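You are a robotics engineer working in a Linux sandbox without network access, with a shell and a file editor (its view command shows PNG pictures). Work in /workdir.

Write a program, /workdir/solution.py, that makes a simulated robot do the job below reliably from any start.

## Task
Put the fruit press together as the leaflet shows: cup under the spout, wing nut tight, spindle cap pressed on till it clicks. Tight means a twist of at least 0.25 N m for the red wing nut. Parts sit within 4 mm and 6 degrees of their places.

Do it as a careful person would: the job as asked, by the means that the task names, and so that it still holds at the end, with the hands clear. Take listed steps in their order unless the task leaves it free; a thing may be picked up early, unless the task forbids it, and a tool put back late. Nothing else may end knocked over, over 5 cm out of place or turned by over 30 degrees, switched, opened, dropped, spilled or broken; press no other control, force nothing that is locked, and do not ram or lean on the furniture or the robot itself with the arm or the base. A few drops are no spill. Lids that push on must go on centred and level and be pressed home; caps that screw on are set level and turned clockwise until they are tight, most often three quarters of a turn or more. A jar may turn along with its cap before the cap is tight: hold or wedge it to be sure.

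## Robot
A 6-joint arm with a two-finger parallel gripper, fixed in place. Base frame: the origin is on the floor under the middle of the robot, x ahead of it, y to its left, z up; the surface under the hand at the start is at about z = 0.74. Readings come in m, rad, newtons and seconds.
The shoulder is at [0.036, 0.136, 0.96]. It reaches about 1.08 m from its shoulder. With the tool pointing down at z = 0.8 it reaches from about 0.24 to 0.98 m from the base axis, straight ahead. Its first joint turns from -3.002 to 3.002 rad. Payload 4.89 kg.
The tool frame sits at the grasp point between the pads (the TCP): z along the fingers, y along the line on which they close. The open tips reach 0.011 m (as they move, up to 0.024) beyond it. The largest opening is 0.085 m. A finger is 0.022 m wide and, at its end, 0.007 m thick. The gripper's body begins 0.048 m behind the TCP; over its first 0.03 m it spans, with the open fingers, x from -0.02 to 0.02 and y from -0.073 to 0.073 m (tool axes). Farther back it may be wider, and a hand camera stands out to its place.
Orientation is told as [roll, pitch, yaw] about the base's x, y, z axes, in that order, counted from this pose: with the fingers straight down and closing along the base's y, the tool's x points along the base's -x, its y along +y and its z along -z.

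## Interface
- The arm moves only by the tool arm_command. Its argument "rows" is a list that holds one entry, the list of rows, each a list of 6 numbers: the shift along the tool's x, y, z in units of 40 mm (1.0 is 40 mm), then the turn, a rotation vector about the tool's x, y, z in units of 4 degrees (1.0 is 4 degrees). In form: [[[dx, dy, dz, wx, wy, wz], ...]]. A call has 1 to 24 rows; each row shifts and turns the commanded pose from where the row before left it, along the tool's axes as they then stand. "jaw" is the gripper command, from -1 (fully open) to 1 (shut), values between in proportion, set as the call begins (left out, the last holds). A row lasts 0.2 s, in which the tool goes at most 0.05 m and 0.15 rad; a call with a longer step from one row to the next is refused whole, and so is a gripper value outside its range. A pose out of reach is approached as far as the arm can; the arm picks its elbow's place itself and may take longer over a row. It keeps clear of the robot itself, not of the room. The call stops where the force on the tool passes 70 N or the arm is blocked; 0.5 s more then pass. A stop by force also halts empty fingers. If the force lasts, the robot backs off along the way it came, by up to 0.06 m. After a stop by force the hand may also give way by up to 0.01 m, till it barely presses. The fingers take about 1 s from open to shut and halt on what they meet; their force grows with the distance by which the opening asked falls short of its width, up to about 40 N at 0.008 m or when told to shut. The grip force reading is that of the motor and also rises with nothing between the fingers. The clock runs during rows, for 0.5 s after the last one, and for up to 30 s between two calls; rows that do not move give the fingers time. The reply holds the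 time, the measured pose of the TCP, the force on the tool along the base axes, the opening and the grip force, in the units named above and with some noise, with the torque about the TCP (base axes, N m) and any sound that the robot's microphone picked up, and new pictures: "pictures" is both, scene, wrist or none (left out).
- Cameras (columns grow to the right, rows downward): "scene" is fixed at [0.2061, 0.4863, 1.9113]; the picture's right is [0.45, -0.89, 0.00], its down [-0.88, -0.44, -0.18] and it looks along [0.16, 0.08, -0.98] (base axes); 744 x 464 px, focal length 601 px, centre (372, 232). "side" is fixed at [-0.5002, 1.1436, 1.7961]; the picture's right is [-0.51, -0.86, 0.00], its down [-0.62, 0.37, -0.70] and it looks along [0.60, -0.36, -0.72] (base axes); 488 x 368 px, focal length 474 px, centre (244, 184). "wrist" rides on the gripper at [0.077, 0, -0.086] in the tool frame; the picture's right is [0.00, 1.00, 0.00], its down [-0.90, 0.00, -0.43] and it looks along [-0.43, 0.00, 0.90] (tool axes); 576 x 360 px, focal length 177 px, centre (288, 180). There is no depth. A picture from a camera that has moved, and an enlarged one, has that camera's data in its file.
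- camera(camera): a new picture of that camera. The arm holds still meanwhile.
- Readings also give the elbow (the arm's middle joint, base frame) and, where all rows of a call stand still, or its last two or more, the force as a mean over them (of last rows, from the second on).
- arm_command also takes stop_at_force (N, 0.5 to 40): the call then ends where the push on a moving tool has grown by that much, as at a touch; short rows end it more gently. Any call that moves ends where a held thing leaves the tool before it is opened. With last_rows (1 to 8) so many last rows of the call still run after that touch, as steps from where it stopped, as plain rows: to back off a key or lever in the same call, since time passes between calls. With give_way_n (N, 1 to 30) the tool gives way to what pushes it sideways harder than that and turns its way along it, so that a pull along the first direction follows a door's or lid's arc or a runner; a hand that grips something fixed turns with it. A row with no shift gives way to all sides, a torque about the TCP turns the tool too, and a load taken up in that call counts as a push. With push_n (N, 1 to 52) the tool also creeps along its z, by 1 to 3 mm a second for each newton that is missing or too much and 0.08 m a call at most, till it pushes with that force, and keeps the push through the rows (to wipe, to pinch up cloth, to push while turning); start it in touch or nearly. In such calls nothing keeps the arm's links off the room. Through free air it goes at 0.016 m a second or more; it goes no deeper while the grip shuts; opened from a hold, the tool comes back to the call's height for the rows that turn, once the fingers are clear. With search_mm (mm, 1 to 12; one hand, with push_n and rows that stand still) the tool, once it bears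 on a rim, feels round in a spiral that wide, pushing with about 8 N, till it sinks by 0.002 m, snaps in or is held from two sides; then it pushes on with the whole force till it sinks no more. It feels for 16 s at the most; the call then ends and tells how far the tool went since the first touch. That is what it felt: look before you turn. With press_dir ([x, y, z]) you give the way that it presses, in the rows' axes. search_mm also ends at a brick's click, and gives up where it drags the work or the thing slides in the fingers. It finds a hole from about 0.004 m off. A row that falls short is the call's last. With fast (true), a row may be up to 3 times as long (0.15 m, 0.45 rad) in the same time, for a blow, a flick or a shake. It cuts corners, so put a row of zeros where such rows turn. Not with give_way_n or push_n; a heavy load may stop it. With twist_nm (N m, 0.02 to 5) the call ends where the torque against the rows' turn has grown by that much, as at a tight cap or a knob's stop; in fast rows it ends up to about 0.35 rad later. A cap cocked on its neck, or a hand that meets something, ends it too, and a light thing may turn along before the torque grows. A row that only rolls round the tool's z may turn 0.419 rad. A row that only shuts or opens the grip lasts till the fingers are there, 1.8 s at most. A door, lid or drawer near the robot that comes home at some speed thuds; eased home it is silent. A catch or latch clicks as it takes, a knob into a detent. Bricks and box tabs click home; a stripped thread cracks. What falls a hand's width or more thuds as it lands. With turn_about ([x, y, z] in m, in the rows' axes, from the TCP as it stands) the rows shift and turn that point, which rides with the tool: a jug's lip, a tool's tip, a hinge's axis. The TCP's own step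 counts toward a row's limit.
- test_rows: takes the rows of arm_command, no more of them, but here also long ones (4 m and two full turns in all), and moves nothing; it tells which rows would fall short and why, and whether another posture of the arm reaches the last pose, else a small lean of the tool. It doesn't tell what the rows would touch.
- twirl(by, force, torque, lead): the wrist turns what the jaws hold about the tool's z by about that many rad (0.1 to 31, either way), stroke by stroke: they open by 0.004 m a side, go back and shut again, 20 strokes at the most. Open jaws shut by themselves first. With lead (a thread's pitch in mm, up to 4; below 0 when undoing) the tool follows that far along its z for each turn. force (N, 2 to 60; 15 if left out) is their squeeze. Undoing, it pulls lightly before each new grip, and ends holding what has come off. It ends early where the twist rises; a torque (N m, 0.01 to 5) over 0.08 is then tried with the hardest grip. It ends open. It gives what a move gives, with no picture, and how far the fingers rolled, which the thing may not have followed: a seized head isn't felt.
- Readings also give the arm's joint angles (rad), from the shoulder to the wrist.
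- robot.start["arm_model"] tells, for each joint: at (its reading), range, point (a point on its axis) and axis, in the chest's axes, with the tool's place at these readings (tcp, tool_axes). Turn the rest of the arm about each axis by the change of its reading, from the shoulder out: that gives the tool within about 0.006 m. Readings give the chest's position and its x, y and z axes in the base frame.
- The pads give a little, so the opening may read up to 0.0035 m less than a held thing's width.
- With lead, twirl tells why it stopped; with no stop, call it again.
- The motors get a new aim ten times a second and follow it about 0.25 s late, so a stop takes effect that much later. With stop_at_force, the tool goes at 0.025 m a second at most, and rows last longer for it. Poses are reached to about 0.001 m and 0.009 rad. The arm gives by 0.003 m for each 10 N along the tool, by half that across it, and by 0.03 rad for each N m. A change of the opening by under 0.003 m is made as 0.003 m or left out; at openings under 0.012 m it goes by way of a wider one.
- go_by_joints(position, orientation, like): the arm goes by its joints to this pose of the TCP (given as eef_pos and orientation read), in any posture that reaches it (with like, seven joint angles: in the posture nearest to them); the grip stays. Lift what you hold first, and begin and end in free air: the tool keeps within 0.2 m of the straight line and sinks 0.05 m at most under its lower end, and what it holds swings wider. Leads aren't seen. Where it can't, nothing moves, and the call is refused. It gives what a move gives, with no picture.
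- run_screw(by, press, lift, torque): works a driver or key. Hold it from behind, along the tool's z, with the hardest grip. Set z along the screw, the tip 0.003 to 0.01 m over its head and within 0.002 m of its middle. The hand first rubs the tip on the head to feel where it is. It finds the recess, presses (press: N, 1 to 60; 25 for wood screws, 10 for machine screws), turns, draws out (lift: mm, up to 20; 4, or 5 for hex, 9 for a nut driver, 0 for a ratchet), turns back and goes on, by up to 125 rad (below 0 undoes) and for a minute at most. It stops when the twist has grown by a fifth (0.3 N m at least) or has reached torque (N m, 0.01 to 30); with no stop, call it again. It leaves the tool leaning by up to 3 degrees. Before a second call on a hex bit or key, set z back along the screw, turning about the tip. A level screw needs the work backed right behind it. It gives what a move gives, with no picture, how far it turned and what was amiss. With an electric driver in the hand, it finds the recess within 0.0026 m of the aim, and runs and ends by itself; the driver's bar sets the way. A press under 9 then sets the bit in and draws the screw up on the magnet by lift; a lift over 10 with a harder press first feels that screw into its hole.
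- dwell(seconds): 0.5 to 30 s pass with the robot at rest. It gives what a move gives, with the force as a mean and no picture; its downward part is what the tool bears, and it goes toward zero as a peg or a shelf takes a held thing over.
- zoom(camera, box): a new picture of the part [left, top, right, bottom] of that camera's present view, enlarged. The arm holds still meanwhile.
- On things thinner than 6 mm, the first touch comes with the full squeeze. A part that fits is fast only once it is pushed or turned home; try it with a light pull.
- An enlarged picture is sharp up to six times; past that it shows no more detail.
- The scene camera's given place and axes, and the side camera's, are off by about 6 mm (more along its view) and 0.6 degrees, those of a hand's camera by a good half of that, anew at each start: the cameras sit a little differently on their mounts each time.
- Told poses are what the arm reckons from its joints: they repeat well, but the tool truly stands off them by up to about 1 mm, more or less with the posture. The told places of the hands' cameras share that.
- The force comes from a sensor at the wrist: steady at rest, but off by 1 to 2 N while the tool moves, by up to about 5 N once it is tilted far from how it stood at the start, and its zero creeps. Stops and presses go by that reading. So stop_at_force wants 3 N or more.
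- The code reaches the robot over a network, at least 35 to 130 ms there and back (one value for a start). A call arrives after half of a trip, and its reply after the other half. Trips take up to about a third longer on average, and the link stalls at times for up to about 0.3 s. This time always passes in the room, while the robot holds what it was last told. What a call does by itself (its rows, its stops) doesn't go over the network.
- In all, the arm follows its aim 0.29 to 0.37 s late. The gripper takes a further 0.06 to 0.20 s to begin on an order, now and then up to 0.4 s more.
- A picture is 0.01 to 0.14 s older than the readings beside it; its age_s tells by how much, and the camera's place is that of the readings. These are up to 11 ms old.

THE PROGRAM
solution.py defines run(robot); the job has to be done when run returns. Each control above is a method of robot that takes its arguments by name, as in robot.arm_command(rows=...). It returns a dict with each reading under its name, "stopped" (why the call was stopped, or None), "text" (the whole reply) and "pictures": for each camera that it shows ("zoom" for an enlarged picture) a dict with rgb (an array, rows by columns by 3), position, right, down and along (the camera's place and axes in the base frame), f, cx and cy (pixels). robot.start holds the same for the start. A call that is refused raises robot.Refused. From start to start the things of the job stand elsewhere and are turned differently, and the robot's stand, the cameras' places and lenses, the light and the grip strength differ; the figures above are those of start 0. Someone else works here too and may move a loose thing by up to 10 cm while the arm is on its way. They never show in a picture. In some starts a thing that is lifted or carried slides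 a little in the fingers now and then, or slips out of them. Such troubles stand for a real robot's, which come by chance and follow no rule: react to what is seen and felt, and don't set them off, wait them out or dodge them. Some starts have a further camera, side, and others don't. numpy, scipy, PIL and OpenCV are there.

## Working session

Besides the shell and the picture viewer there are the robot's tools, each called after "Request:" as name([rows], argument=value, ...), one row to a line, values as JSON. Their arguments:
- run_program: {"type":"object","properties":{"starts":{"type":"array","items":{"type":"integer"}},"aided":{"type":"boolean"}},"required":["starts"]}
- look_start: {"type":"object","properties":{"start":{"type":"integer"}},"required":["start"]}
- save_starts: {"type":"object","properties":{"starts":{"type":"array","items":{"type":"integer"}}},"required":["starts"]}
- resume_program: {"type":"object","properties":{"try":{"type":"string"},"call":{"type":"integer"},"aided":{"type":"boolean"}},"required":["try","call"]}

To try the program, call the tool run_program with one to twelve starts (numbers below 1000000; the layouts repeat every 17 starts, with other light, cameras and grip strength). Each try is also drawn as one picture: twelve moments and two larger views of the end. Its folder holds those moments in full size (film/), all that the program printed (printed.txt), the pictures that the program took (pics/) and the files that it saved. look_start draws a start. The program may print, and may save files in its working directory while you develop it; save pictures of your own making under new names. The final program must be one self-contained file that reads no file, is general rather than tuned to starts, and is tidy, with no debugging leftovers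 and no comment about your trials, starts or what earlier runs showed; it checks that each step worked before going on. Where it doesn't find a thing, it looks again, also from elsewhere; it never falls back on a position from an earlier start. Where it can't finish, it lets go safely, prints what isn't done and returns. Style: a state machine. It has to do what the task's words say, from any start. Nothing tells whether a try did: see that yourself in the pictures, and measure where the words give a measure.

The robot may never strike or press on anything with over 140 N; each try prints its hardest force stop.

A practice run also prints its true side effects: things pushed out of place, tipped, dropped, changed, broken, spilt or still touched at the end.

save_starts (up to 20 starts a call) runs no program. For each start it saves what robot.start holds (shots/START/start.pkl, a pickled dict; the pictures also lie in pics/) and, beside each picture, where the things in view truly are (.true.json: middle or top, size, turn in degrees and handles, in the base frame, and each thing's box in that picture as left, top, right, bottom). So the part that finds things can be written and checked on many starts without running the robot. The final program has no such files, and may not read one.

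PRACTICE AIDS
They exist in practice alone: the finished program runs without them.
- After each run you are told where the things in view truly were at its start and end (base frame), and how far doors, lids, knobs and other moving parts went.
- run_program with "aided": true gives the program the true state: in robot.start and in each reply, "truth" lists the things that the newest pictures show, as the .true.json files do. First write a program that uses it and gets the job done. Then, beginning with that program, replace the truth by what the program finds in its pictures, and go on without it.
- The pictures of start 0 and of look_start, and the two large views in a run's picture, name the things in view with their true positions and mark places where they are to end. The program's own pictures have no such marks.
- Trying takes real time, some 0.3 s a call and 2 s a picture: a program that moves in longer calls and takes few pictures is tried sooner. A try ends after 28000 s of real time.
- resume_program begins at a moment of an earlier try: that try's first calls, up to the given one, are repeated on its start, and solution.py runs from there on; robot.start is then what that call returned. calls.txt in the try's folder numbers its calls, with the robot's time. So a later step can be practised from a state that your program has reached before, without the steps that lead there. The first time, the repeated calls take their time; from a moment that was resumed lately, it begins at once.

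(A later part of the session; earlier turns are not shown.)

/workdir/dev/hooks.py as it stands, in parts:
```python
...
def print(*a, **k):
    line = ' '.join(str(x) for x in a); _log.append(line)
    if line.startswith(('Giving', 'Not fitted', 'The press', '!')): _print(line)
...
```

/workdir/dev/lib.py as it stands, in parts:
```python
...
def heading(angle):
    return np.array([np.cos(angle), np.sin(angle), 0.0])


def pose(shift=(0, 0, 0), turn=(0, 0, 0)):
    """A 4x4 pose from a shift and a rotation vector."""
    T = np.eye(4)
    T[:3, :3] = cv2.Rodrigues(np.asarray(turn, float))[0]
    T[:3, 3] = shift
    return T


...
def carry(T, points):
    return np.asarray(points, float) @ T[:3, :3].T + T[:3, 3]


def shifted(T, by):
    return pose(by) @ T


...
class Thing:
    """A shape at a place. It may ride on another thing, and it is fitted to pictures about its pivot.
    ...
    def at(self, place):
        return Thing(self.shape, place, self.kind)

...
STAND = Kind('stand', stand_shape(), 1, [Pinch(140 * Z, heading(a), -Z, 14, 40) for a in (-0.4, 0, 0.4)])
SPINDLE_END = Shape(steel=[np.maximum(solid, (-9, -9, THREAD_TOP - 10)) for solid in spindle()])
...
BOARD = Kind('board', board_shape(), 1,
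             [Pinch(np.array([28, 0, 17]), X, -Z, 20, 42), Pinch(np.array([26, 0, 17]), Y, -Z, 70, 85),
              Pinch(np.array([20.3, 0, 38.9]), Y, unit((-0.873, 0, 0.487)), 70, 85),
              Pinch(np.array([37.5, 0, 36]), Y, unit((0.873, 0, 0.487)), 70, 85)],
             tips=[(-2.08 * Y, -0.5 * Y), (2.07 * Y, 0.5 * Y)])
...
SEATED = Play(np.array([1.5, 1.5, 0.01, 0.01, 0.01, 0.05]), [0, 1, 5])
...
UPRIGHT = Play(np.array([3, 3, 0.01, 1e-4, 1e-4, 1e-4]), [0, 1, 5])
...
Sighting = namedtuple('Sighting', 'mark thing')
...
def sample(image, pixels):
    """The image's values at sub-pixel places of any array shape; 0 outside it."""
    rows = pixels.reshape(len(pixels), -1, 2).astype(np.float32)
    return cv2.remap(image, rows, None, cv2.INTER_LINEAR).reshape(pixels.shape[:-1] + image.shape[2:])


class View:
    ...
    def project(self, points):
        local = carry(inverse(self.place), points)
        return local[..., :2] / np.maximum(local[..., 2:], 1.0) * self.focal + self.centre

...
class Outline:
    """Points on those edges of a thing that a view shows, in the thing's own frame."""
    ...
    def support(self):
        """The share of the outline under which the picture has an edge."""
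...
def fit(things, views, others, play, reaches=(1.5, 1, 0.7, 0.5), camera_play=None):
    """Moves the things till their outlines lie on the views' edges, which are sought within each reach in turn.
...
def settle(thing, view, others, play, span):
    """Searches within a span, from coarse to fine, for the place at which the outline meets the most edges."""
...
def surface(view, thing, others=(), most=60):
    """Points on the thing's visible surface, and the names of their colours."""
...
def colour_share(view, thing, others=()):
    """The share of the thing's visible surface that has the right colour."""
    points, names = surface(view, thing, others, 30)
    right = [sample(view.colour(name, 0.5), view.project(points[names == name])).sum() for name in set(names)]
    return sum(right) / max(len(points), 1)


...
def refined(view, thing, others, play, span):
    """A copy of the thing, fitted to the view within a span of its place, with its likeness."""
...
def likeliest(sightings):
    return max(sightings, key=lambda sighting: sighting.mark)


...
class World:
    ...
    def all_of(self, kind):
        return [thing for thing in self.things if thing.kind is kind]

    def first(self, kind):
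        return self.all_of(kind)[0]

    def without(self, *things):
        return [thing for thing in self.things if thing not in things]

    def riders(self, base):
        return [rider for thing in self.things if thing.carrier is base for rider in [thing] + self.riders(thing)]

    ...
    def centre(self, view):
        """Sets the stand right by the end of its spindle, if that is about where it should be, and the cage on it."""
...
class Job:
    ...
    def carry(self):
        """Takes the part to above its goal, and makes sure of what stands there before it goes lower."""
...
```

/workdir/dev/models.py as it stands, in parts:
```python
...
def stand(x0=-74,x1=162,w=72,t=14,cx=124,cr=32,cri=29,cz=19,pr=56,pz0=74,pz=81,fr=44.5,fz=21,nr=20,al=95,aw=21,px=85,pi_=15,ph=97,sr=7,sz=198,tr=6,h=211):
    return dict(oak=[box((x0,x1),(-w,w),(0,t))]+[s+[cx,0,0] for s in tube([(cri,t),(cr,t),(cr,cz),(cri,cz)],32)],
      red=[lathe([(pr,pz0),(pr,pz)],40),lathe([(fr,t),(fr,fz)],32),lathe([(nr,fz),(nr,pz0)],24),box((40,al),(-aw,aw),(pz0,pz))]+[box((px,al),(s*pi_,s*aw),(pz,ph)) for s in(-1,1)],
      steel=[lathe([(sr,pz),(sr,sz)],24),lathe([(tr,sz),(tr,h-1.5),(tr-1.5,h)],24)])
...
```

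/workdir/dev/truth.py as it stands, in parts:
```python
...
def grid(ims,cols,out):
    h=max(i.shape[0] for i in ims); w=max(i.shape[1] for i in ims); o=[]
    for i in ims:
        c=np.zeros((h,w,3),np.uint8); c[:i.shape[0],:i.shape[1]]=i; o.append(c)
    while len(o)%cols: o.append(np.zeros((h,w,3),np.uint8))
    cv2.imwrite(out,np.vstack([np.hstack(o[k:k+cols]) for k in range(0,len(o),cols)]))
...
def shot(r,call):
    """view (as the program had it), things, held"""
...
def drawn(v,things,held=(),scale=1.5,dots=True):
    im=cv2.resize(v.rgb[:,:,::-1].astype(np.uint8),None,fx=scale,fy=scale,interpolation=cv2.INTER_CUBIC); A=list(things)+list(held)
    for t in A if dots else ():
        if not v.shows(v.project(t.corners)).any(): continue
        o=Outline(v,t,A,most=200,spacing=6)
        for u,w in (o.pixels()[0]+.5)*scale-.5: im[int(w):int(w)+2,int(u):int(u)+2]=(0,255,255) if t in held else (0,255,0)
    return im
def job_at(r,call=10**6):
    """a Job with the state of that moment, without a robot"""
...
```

```bash
cd /workdir/dev; cat > b6.py <<'E'
from truth import *
ims=[]
for r in sorted(glob.glob('/workdir/runs/044_*')):
    S=pickle.load(open(r+'/views.pkl','rb'))
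    for c in sorted(S):
        n=S[c]['name']
        if not(n.startswith('board') and ('check' in n or 'retrieve' in n and c<360) or n=='block 1 carry'): continue
        v,_,held=shot(r,c); v.screens+=held; j=job_at(r,c-1); w=j.world
        if 'block' in n: w.centre(v)
        for part in (w.all_of(BOARD) if 'block' in n else [j.part]):
            home=part.place if 'block' in n else j.home(); others=w.without(part); p=part.at(home)
            if r.endswith('156'): p.place=home@pose((-2.5,0,17),0.33*Y)
            m,t=likeliest([refined(v,p,others,SEATED,0),refined(v,p,others,SEATED,4)]); o=Outline(v,t,others)
            tone=sample(v.tones,v.project(surface(v,t,others,30)[0]))
            print(r[-3:],n,'%.2f sup %.2f seen %.2f col %.2f'%(m,o.support(),o.seen,colour_share(v,t,others)),np.percentile(tone,[20,50,80],axis=0).T.round(2).tolist())
        if m<.4 and 'check' in n: ims.append(drawn(v,[t],scale=1,dots=False))
grid(ims,2,'/workdir/pics/m1.png')
E
python3 b6.py
```

```text
151 board 1 check 0.30 sup 0.73 seen 0.25 col 0.69 [[0.2, 0.29, 0.3], [-0.39, -0.35, -0.22], [-1.57, -1.11, -0.84]]
151 board 2 check 0.73 sup 0.80 seen 0.61 col 0.82 [[0.27, 0.32, 0.36], [-0.46, -0.41, -0.31], [-1.5, -1.23, -0.94]]
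151 block 1 carry 0.55 sup 0.75 seen 0.69 col 0.54 [[0.21, 0.25, 0.27], [-0.31, -0.27, -0.22], [-2.19, -1.85, -1.34]]
151 block 1 carry 0.55 sup 0.67 seen 0.48 col 0.74 [[0.24, 0.29, 0.31], [-0.36, -0.31, -0.23], [-2.03, -1.39, -1.05]]
151 block 1 carry 0.47 sup 0.63 seen 0.68 col 0.56 [[0.21, 0.25, 0.28], [-0.31, -0.27, -0.21], [-2.11, -1.76, -1.26]]
151 block 1 carry 0.54 sup 0.63 seen 0.50 col 0.73 [[0.24, 0.28, 0.3], [-0.35, -0.31, -0.24], [-1.86, -1.32, -0.97]]
152 board 1 check 0.70 sup 0.73 seen 0.60 col 0.93 [[0.29, 0.32, 0.35], [-0.45, -0.4, -0.36], [-1.15, -0.91, -0.73]]
152 board 2 check 0.42 sup 0.62 seen 0.36 col 0.84 [[0.25, 0.3, 0.33], [-0.43, -0.38, -0.3], [-1.81, -1.09, -0.74]]
152 block 1 carry 0.59 sup 0.62 seen 0.89 col 0.91 [[0.27, 0.29, 0.33], [-0.39, -0.35, -0.31], [-1.19, -0.76, -0.57]]
152 block 1 carry 0.56 sup 0.66 seen 1.00 col 0.71 [[0.25, 0.31, 0.36], [-0.41, -0.34, -0.26], [-2.08, -1.69, -0.83]]
153 board 1 check 0.49 sup 0.74 seen 0.43 col 0.60 [[0.25, 0.29, 0.34], [-0.4, -0.32, -0.22], [-2.11, -1.61, -0.78]]
153 board 2 check 0.55 sup 0.78 seen 0.64 col 0.50 [[0.18, 0.32, 0.38], [-0.47, -0.31, -0.12], [-2.24, -1.9, -1.38]]
153 block 1 carry 0.66 sup 0.75 seen 1.00 col 0.76 [[0.23, 0.26, 0.31], [-0.36, -0.31, -0.25], [-1.96, -0.99, -0.63]]
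153 block 1 carry 0.64 sup 0.74 seen 0.84 col 0.75 [[0.24, 0.27, 0.33], [-0.4, -0.33, -0.23], [-2.01, -1.08, -0.62]]
154 board 1 check 0.75 sup 0.80 seen 0.66 col 0.88 [[0.3, 0.32, 0.35], [-0.48, -0.43, -0.4], [-1.04, -0.87, -0.75]]
154 board 2 check 0.39 sup 0.72 seen 0.30 col 0.82 [[0.25, 0.3, 0.33], [-0.42, -0.37, -0.28], [-1.82, -1.35, -0.9]]
154 block 1 carry 0.77 sup 0.81 seen 0.70 col 0.92 [[0.26, 0.28, 0.29], [-0.37, -0.34, -0.3], [-0.88, -0.77, -0.68]]
154 block 1 carry 0.58 sup 0.71 seen 0.95 col 0.67 [[0.23, 0.28, 0.34], [-0.36, -0.3, -0.22], [-2.06, -1.67, -1.03]]
155 board 1 check 0.42 sup 0.73 seen 0.40 col 0.51 [[0.17, 0.24, 0.29], [-0.34, -0.27, -0.19], [-1.87, -1.53, -1.12]]
155 board 2 check 0.52 sup 0.75 seen 0.67 col 0.48 [[0.16, 0.27, 0.38], [-0.47, -0.27, -0.16], [-2.02, -1.68, -1.42]]
155 block 1 carry 0.57 sup 0.64 seen 0.75 col 0.80 [[0.23, 0.29, 0.33], [-0.44, -0.36, -0.26], [-1.88, -1.39, -1.08]]
155 block 1 carry 0.64 sup 0.74 seen 0.92 col 0.74 [[0.22, 0.3, 0.34], [-0.44, -0.37, -0.24], [-1.92, -1.3, -0.92]]
156 board 1 check 0.52 sup 0.59 seen 0.55 col 0.77 [[0.21, 0.24, 0.27], [-0.34, -0.3, -0.25], [-1.61, -0.96, -0.72]]
156 board 1 retrieve 0.43 sup 0.49 seen 0.75 col 0.79 [[0.2, 0.26, 0.3], [-0.37, -0.32, -0.26], [-1.68, -1.1, -0.8]]
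156 board 1 retrieve 0.28 sup 0.50 seen 0.78 col 0.32 [[0.18, 0.2, 0.23], [-0.29, -0.24, -0.2], [-1.58, -0.98, -0.65]]
156 board 1 retrieve 0.39 sup 0.46 seen 0.81 col 0.71 [[0.2, 0.28, 0.31], [-0.39, -0.34, -0.22], [-1.62, -1.32, -1.02]]
156 board 1 check 0.22 sup 0.25 seen 0.84 col 0.79 [[0.22, 0.28, 0.33], [-0.44, -0.35, -0.27], [-1.35, -0.91, -0.72]]
157 board 1 check 0.33 sup 0.61 seen 0.34 col 0.65 [[0.2, 0.24, 0.31], [-0.37, -0.29, -0.24], [-1.58, -1.36, -1.16]]
157 board 2 check 0.57 sup 0.62 seen 0.65 col 0.82 [[0.31, 0.35, 0.38], [-0.52, -0.47, -0.41], [-1.19, -1.04, -0.89]]
157 block 1 carry 0.43 sup 0.60 seen 0.70 col 0.52 [[0.19, 0.24, 0.27], [-0.34, -0.27, -0.21], [-1.95, -1.63, -1.04]]
157 block 1 carry 0.54 sup 0.60 seen 0.52 col 0.81 [[0.26, 0.31, 0.33], [-0.43, -0.4, -0.27], [-1.07, -0.97, -0.88]]
163 board 1 check 0.61 sup 0.66 seen 0.66 col 0.85 [[0.3, 0.34, 0.37], [-0.46, -0.43, -0.37], [-1.31, -1.04, -0.89]]
163 board 2 check 0.49 sup 0.65 seen 0.38 col 0.96 [[0.28, 0.31, 0.33], [-0.4, -0.36, -0.31], [-1.89, -1.63, -1.26]]
163 block 1 carry 0.67 sup 0.70 seen 0.67 col 0.89 [[0.28, 0.3, 0.31], [-0.37, -0.34, -0.32], [-1.2, -0.97, -0.84]]
163 block 1 carry 0.63 sup 0.71 seen 0.92 col 0.78 [[0.26, 0.29, 0.33], [-0.37, -0.32, -0.27], [-2.14, -1.77, -1.21]]
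```

```bash
cd /workdir/dev; cat > c7.py <<'E'
from truth import *
import time
from multiprocessing import Pool
def one(r):
    S=pickle.load(open(r+'/views.pkl','rb')); out=[]; rng=np.random.default_rng(1); fake=[]
    for c in sorted(S):
        n=S[c]['name']
        if not('square' in n or 'carry' in n and n.split()[0] in('pan','board','^board','block','plate','wing','cap')): continue
        view,_,held=shot(r,c); view.screens+=held; j=job_at(r,c-1); w=j.world; stand=w.first(STAND); riders=w.riders(stand)
        if np.linalg.norm((view.eye-stand.place[:3,3])[:2])>25: continue
        def go(place):
            res=[]
            for off in [0*X]+[2*heading(a) for a in np.arange(6)*np.pi/3]:
                end=Thing(SPINDLE_END,shifted(place,off)); settle(end,view,riders,UPRIGHT,1.5); fit([end],[view],riders,UPRIGHT,(1,.7,.5,.5))
                res.append(Sighting(Outline(view,end,riders).support(),end))
            return likeliest(res)
        t=time.time(); m,end=go(stand.place); t=time.time()-t; out.append('%s %.2f(%.1f)'%(n[:2],m,np.linalg.norm(end.middle-carry(stand.place,SPINDLE_END.middle))))
        fake+=[go(shifted(stand.place,d*heading(rng.uniform(0,7))))[0] for d in (10,15,25,40,70)]
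    return r[-12:]+' '+' '.join(out)+' | fake %s %.1fs'%(np.round(np.sort(fake)[-4:],2),t)
R=sorted(sum((glob.glob('/workdir/runs/%s_*'%a) for a in sys.argv[1:]),[]))
with Pool(2) as p:
    for l in p.imap(one,R): print(l,flush=True)
E
python3 c7.py 044 2>&1 | cut -c1-330
```

```text
044_start151 st 0.69(0.6) ^b 0.79(0.7) ^b 0.81(2.0) ^b 0.75(2.0) bl 0.80(2.0) bl 0.67(0.1) bl 0.48(0.2) pl 0.80(1.0) wi 0.84(1.0) ca 0.83(0.2) | fake [0.32 0.32 0.34 0.39] 0.2s
044_start152 st 0.77(0.3) ^b 0.83(0.5) ^b 0.90(1.1) bl 0.75(1.0) bl 0.81(0.1) pl 0.83(0.2) wi 0.90(0.4) ca 0.86(0.3) | fake [0.38 0.4  0.43 0.43] 0.2s
044_start153 st 0.84(0.4) st 0.86(0.0) ^b 0.86(0.4) ^b 0.91(0.4) bl 0.86(0.4) bl 0.82(0.2) pl 0.90(0.5) wi 0.93(0.4) ca 0.95(0.1) | fake [0.27 0.27 0.31 0.44] 0.2s
044_start154 st 0.82(0.4) ^b 0.87(0.7) ^b 0.82(0.3) bl 0.89(0.5) bl 0.90(0.1) pl 0.88(0.2) wi 0.91(0.3) ca 0.88(0.2) | fake [0.4  0.43 0.46 0.49] 0.2s
044_start155 st 0.75(0.7) ^b 0.78(0.3) ^b 0.80(0.1) bl 0.82(0.9) bl 0.74(1.1) pl 0.84(1.0) wi 0.85(0.9) ca 0.77(0.8) | fake [0.29 0.3  0.36 0.49] 0.2s
044_start156 st 0.77(0.7) st 0.72(0.0) ^b 0.76(0.3) ^b 0.79(0.1) bo 0.80(1.1) bo 0.80(0.3) bo 0.78(0.2) bo 0.83(0.3) | fake [0.33 0.33 0.35 0.59] 0.1s
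044_start157 st 0.72(1.5) ^b 0.67(2.0) ^b 0.77(1.8) bl 0.68(1.4) bl 0.68(0.3) pl 0.74(0.0) wi 0.77(0.4) | fake [0.38 0.41 0.45 0.54] 0.1s
044_start163 st 0.79(0.8) ^b 0.82(0.3) ^b 0.80(0.4) bl 0.81(0.3) bl 0.79(0.4) pl 0.79(0.2) wi 0.87(0.2) ca 0.83(0.1) | fake [0.29 0.31 0.33 0.38] 0.2s
```

```bash
cd /workdir && ls && ls src dev && wc -l src/*.py && cat dev/build.sh && cat dev/hooks.py
```

```text
__pycache__
dev
mont.py
pics
runs
shots
solution.py
src
start0
dev:
_e.py
_resume.py
_t.py
_t2.py
b1.py
b2.py
b3.py
b4.py
b5.py
b6.py
build.sh
c1.py
c2.py
c3.py
c4.py
c5.py
c6.py
c7.py
cg.py
cg2.py
cg3.py
col.py
d1.py
d2.py
d3.py
d4.py
dA.pkl
dB.pkl
dB2.pkl
drop.py
e1.py
e2.py
e3.py
ed.py
ends.py
explib.py
f1.py
f2.py
final_041.txt
fitlib.py
g1.py
h1.py
h2.py
h3.py
h4.py
h5.py
h6.py
h7.py
hooks.py
k1.py
k2.py
k3.py
lf.py
lf2.py
lg.sh
lib.py
meas.py
mk25.py
mm.py
models.py
ms.py
ov.py
p1.py
p2.py
p3.py
pn.py
resume.py
sc.py
sim.py
sm.py
st.py
survey0.py
t2.py
tri.py
truth.py
x_blk.py
x_brk.py
x_gw.py
x_mid.py
x_nut.py
x_short.py
x_stand.py

src:
00_head.py
10_geometry.py
20_models.py
30_robot_model.py
40_vision.py
50_planning.py
60_arm.py
65_world.py
70_job.py
    13 src/00_head.py
   232 src/10_geometry.py
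   142 src/20_models.py
    65 src/30_robot_model.py
   426 src/40_vision.py
   113 src/50_planning.py
   143 src/60_arm.py
   133 src/65_world.py
   721 src/70_job.py
  1988 total
#!/bin/bash
# usage: dev/build.sh [extra dev files...]  -> solution.py (and dev/lib.py without the extras)
cd /workdir
python3 - "$@" <<'P'
import sys,glob
parts=[open(f).read().strip('\n') for f in sorted(glob.glob('src/*.py'))]
lib='\n\n\n'.join(parts)+'\n'
open('dev/lib.py','w').write(lib)
open('solution.py','w').write(lib+''.join('\n\n'+open(f).read() for f in sys.argv[1:]))
P
python3 -m py_compile solution.py
# ---- dev hooks
import pickle, time, os, sys, traceback, base64
np.set_printoptions(precision=2, suppress=True, linewidth=200)
DEV = dict(calls=0, n=0, job=None, views=[])
KNOWN = ('time_s', 'eef_pos', 'orientation', 'force', 'mean force', 'wrist_torque', 'grip_width', 'finger_force', 'joint angles', 'elbow', "joints allow a turn about the tool's z of", 'chest position', 'chest axes', 'truth', '')
_log = []
_print = print
def print(*a, **k):
    line = ' '.join(str(x) for x in a); _log.append(line)
    if line.startswith(('Giving', 'Not fitted', 'The press', '!')): _print(line)
def fmt(T): return '[%.1f %.1f %.1f | %.1f %.1f %.1f]' % (*T[:3, 3], *np.degrees(turn_of(T)))
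def _wrap_robot(robot):
    class R:
        start = robot.start; Refused = robot.Refused
        def __getattr__(s, n):
            f = getattr(robot, n)
            def g(**k):
                r = f(**k); DEV['calls'] += 1
                if 'truth' in r and r['truth']: DEV['truth'] = r['truth']
                if n in ('zoom', 'camera'): DEV['piccall'] = DEV['calls']
                else:
                    extra = {a: b for a, b in k.items() if a != 'rows'}
                    snd = [l for l in r['text'].split('\n') if l.split(':')[0] not in KNOWN]
                    snd = [l.replace('the force on the tool changed by as much as was asked', 'touch').replace("; the commanded pose now lies on the row's line, as far along as the tool got", '') for l in snd]
                    if r['stopped'] or snd or (extra and 'fast' not in extra) or DEV.get('verbose'):
                        print('   #%d t%.1f' % (DEV['calls'], r['time_s']), *('%s=%.2f' % x for x in extra.items() if x[0] != 'fast'), 'z%.1f' % (r['eef_pos'][2] * 1e3 - 740), 'F', r['force'], 'M', r['wrist_torque'], 'w%.1f/%.0fN' % (r['grip_width'] * 1e3, r['finger_force']), *snd, 'STOP' if r['stopped'] else '')
                return r
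            return g
    return R()
_look = Cameras.look
def look(self, name, points=None):
    v = _look(self, name, points); v.truth = DEV.get('truth'); v.call = DEV['calls']; v.n = DEV['n']; DEV['n'] += 1; v.tool, v.opening = self.arm.tool, self.arm.opening; DEV['views'].append(v); return v
Cameras.look = look
def _overlay(v, things, name):
    DEV['shots'][v.call] = dict(name=name, n=v.n, place=v.place, grey=v.grey, tool=v.tool, opening=v.opening, things=[(t.kind.name, t.place) for t in things], held=[(t.kind.name, t.place) for t in v.screens if t.kind], truth=v.truth)
_likeness = likeness
def likeness(view, thing, others):
    m = _likeness(view, thing, others); DEV.setdefault('marks', []).append((thing.kind.name if thing.kind else '?', m)); return m
_centre = World.centre
def centre(self, view):
    st = self.first(STAND); p0 = st.place; ok = _centre(self, view); end = Thing(SPINDLE_END, st.place)
    print('   centre %.2f' % Outline(view, end, self.riders(st)).support(), fmt(inverse(p0) @ st.place)); return ok
World.centre = centre
def dump(job, state):
    T = job.world.things + ([job.part] if job.part is not None and job.part not in job.world.things else [])
    ix = lambda t: None if t is None else T.index(t)
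    return dict(state=state, things=[(t.kind.name, t.place, ix(t.carrier), t in job.world.things) for t in T], fitted={k: ix(v) for k, v in job.fitted.items()},
                part=ix(job.part), step=job.step and job.step.name, hold=job.hold and (job.hold.tool, tuple(job.hold.pinch), job.hold.pitch), goal=job.goal,
                load=job.load and job.load.place, pinched=job.arm.pinched_to, stepdef=job.step and (job.step.name, job.step.kind.name, job.step.base and job.step.base.name, job.step.place, job.step.hover, job.step.short), corr=job.cameras.corrections, greys=job.cameras.greys, tool=job.arm.tool, bearing=job.bearing,
                whole={k: {a: (b if a != 'rgb' else b.shape) for a, b in p.items()} for k, p in job.cameras.whole.items()},
                extra={k: v for k, v in vars(job).items() if k in ('calibrated', 'tries', 'turned', 'strokes')}, footprints=job.world.footprints)
def restore(job, d):
    K = {k.name: k for k in globals().values() if isinstance(k, Kind)}
    T = [Thing(K[n].shape, p, K[n]) for n, p, c, _ in d['things']]
    for t, (_, _, c, _) in zip(T, d['things']): t.carrier = None if c is None else T[c]
    job.world.things = [t for t, x in zip(T, d['things']) if x[3]]; job.fitted = {k: T[v] for k, v in d['fitted'].items()}
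    job.part = None if d['part'] is None else T[d['part']]; job.step = next((s for s in STEPS if s.name == d['step']), d.get('stepdef') and Step(d['stepdef'][0], K[d['stepdef'][1]], K.get(d['stepdef'][2]), *d['stepdef'][3:])); job.arm.pinched_to = d.get('pinched')
    job.hold = d['hold'] and Hold(d['hold'][0], Pinch(*d['hold'][1]), d['hold'][2]); job.goal = d['goal']
    job.load = None if d['load'] is None else job.part.at(d['load'])
    job.cameras.corrections, job.cameras.greys, job.arm.tool, job.bearing = d['corr'], d['greys'], d['tool'], d['bearing']
    job.cameras.whole = {k: {**p, 'rgb': np.zeros(p['rgb'], np.uint8)} for k, p in d['whole'].items()}
    vars(job).update(d['extra']); job.world.footprints = d['footprints']
def truth_things(things):
    out = []
    for t in things:
        c = np.array(t['centre']) * 1e3; y = np.radians(t['yaw']); n = t['name']; z = t['foot_top_z'][0] * 1e3
        if n == 'press stand': y -= np.pi / 2; out.append((STAND, flat(*(c - 42 * heading(y))[:2], z, y), t))
        elif 'cup' in n: out.append((CUP, flat(*c[:2], z, y), t))
        elif 'pan' in n: y -= np.pi / 2; out.append((PAN, flat(*(c - 18.5 * heading(y))[:2], z, y), t))
        elif 'cage' in n: out.append((CAGE, flat(*c[:2], z, y + np.pi / 10), t))
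        elif n == 'stave': out.append((STAVE, flat(*c[:2], z, y), t))
        elif 'board' in n: y += np.pi / 2; out.append((BOARD, flat(*(c - 28 * heading(y))[:2], z, y), t))
        elif 'block' in n: out.append((BLOCK, flat(*c[:2], z, y + np.pi / 2), t))
    return out
def _versus(job):
    s = ''; T = truth_things(DEV['truth']); L = job.world.all_of(STAND)[:1] + (job.world.all_of(CAGE)[:1] if 'cage' in job.fitted else []) + (job.world.all_of(PAN)[:1] if 'pan' in job.fitted and job.step.kind is BOARD else [])
    if job.part is not None: L.append(job.part.at(job.arm.tool @ job.load.place) if job.load else job.part)
    for t in L:
        c = [(np.linalg.norm(P[:3, 3] - t.place[:3, 3]), P, d) for k, P, d in T if k is t.kind]
        if c and min(c, key=lambda x: x[0])[0] < 30:
            _, P, d = min(c, key=lambda x: x[0])
            s += ' T%s(%.1f %.1f %.1f %.0f t%s)' % (t.kind.name, *(t.place - P)[:3, 3], np.degrees(wrap(yaw_of(t.place) - yaw_of(P), 2 * np.pi / (t.kind.turns or 1000))), d['tilt'])
    return s
def _name(job): return '' if not job.step else job.step.name or ('^' if job.step.base else '~') + job.step.kind.name
def _traced(job, name):
    f = getattr(Job, name)
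    def g():
        DEV['states'][DEV['calls']] = DEV['states'].get(DEV['calls']) or dump(job, name)
        DEV['views'].clear(); DEV['marks'] = []; t0 = time.process_time(); c0 = DEV['calls']
        before = {t: t.place for t in job.world.things}; load = job.load and job.load.place
        try: return f(job)
        except (ValueError, IndexError): print('!' + traceback.format_exc()[-500:]); raise
        finally:
            best = {}
            for k, m in DEV['marks']: best.setdefault(k, []).append(round(m, 2))
            s = '%s %s #%d-%d cpu%.1f' % (_name(job), name.upper(), c0, DEV['calls'], time.process_time() - t0)
            s += ''.join(' %s:%s' % (k, ','.join('%.2f' % x for x in sorted(v)[::-1][:4])) for k, v in best.items())
            for t in job.world.things:
                if t in before and (t.carrier is None or t is job.part or t.kind is CAGE) and name != 'calibrate':
                    if gap(before[t], t.place)[0] > .02 and not (t.carrier and np.allclose(inverse(before[t.carrier]) @ before[t], inverse(t.carrier.place) @ t.place, atol=1e-3)):
                        s += ' d%s%s' % (t.kind.name, fmt(inverse(before[t]) @ t.place))
            if name == 'choose' and job.hold and job.part: s += ' pitch %.0f tip %s roll %.1f/%.1f' % (np.degrees(job.hold.pitch), job.hold.pinch.tip, posture(job.part.place @ job.hold.tool).roll, posture(job.arm.tool).roll)
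            if job.load and load is not None and not np.allclose(load, job.load.place): s += ' slide' + fmt(job.load.place @ inverse(load))
            if name == 'calibrate': s += ' cam' + fmt(job.cameras.corrections['wrist']) + ' stand' + fmt(job.world.all_of(STAND)[0].place)
            if name == 'survey': s += '\n' + '; '.join('%s %.0f %.0f %.0f' % (t.kind.name, *t.place[:2, 3], np.degrees(yaw_of(t.place))) for t in job.world.things if t.kind is not STAVE)
            if DEV.get('truth') and DEV['views']: s += _versus(job)
            if name != 'tick_off': print(s, flush=True)
            for v in DEV['views']: _overlay(v, job.world.things, '%s %s' % (_name(job), name))
            if DEV.get('stop') and DEV['stop'](job, name): raise SystemExit
    return g
def run(robot):
    DEV['states'] = {}; DEV['shots'] = {}
    r = _wrap_robot(robot)
    if DEV.get('resume'):
        d = pickle.loads(base64.b64decode(DEV['resume'])); DEV['calls'] = d['calls']
        r.start = {**robot.start, 'pictures': {k: {**p, 'rgb': np.zeros(p['rgb'], np.uint8)} for k, p in d['whole'].items()}}
        if 'eef_pos' not in r.start: r.start = {**r.dwell(seconds=0.5), 'pictures': r.start['pictures']}
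    job = Job(r)
    for name in STATES: setattr(job, name, _traced(job, name))
    try:
        if DEV.get('resume'):
            restore(job, d); survey = job.survey
            def once(): job.survey = survey; return getattr(job, DEV.get('state') or d['state'])
            job.survey = once
        job.run()
    except SystemExit: pass
    except Exception: print('!' + traceback.format_exc()[-700:])
    finally: open('log.txt', 'w').write('\n'.join(_log) + '\n'); import resource; _print('fitted', len(job.fitted), 'rss', resource.getrusage(resource.RUSAGE_SELF).ru_maxrss // 1024); pickle.dump(DEV['states'], open('states.pkl', 'wb')); pickle.dump(DEV['shots'], open('views.pkl', 'wb'))
STATES = [n for n in 'abandon survey calibrate choose approach aim grasp carry align shove square withdraw insert release check tick_off finish drag screw regrip tighten press retrieve inspect recover'.split() if hasattr(Job, n)]
def final_errors(truth):
    T = truth_things(truth); S = [P for k, P, d in T if k is STAND]
    if not S: return 'no stand'
    out = []; st = []
    for k, P, d in T:
        L = inverse(S[0]) @ P
        if k is STAVE:
            e = min(((np.linalg.norm((L - G)[:3, 3]), abs(np.degrees(wrap(yaw_of(L) - yaw_of(G), np.pi)))) for G in (flat(0, 0, 84, i * np.pi / 5) @ flat(62, 0, 0, np.pi / 2) for i in range(10))))
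            st.append((*e, d['tilt']))
        elif k is not STAND:
            G = {CUP: flat(124, 0, 16), PAN: flat(0, 0, 80), CAGE: flat(0, 0, 84), BOARD: flat(0, 0, 84), BLOCK: flat(0, 20 * np.sign(L[1, 3]), 120)}[k]
            per = {CUP: 1e-3, PAN: 2 * np.pi, CAGE: np.pi / 5}.get(k, np.pi)
            out.append('%s %.1f/%.0f/%s' % (k.name, np.linalg.norm((L - G)[:3, 3]), np.degrees(wrap(yaw_of(L), per)), d['tilt']))
    return ' '.join(out) + ' staves(%d) %s' % (len(st), st and '%.1f/%.0f/%.0f' % tuple(np.max(st, 0)))
_finish = Job.finish
def finish(self):
    r = _finish(self)
    if DEV.get('truth'):
        self.cameras.look('scene'); print('!' + final_errors(DEV['truth']))
    return r
Job.finish = finish
_lower = Job.lower
def lower(self, floor, aside):
    h = _lower(self, floor, aside); print('   short %.1f' % h, fmt(aside)); return h
Job.lower = lower
_draw = Job.draw
def draw(self, stave, hold, way):
    w = self.world; L = inverse(w.first(STAND).place) @ w.first(CAGE).place
    print('   draw', way, 'cage %.1f %.1f %.1f' % (*carry(L, 44 * Z)[:2], np.degrees(wrap(yaw_of(L), np.pi / 5))), final_errors(DEV['truth']) if DEV.get('truth') else ''); return _draw(self, stave, hold, way)
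Job.draw = draw
_square = Job.square
def square(self):
    r = _square(self); w = self.world; L = inverse(w.first(STAND).place) @ w.first(CAGE).place
    if r == self.choose: print('   squared cage %.1f %.1f %.1f' % (*carry(L, 44 * Z)[:2], np.degrees(wrap(yaw_of(L), np.pi / 5))), final_errors(DEV['truth']) if DEV.get('truth') else '')
    return r
Job.square = square
```

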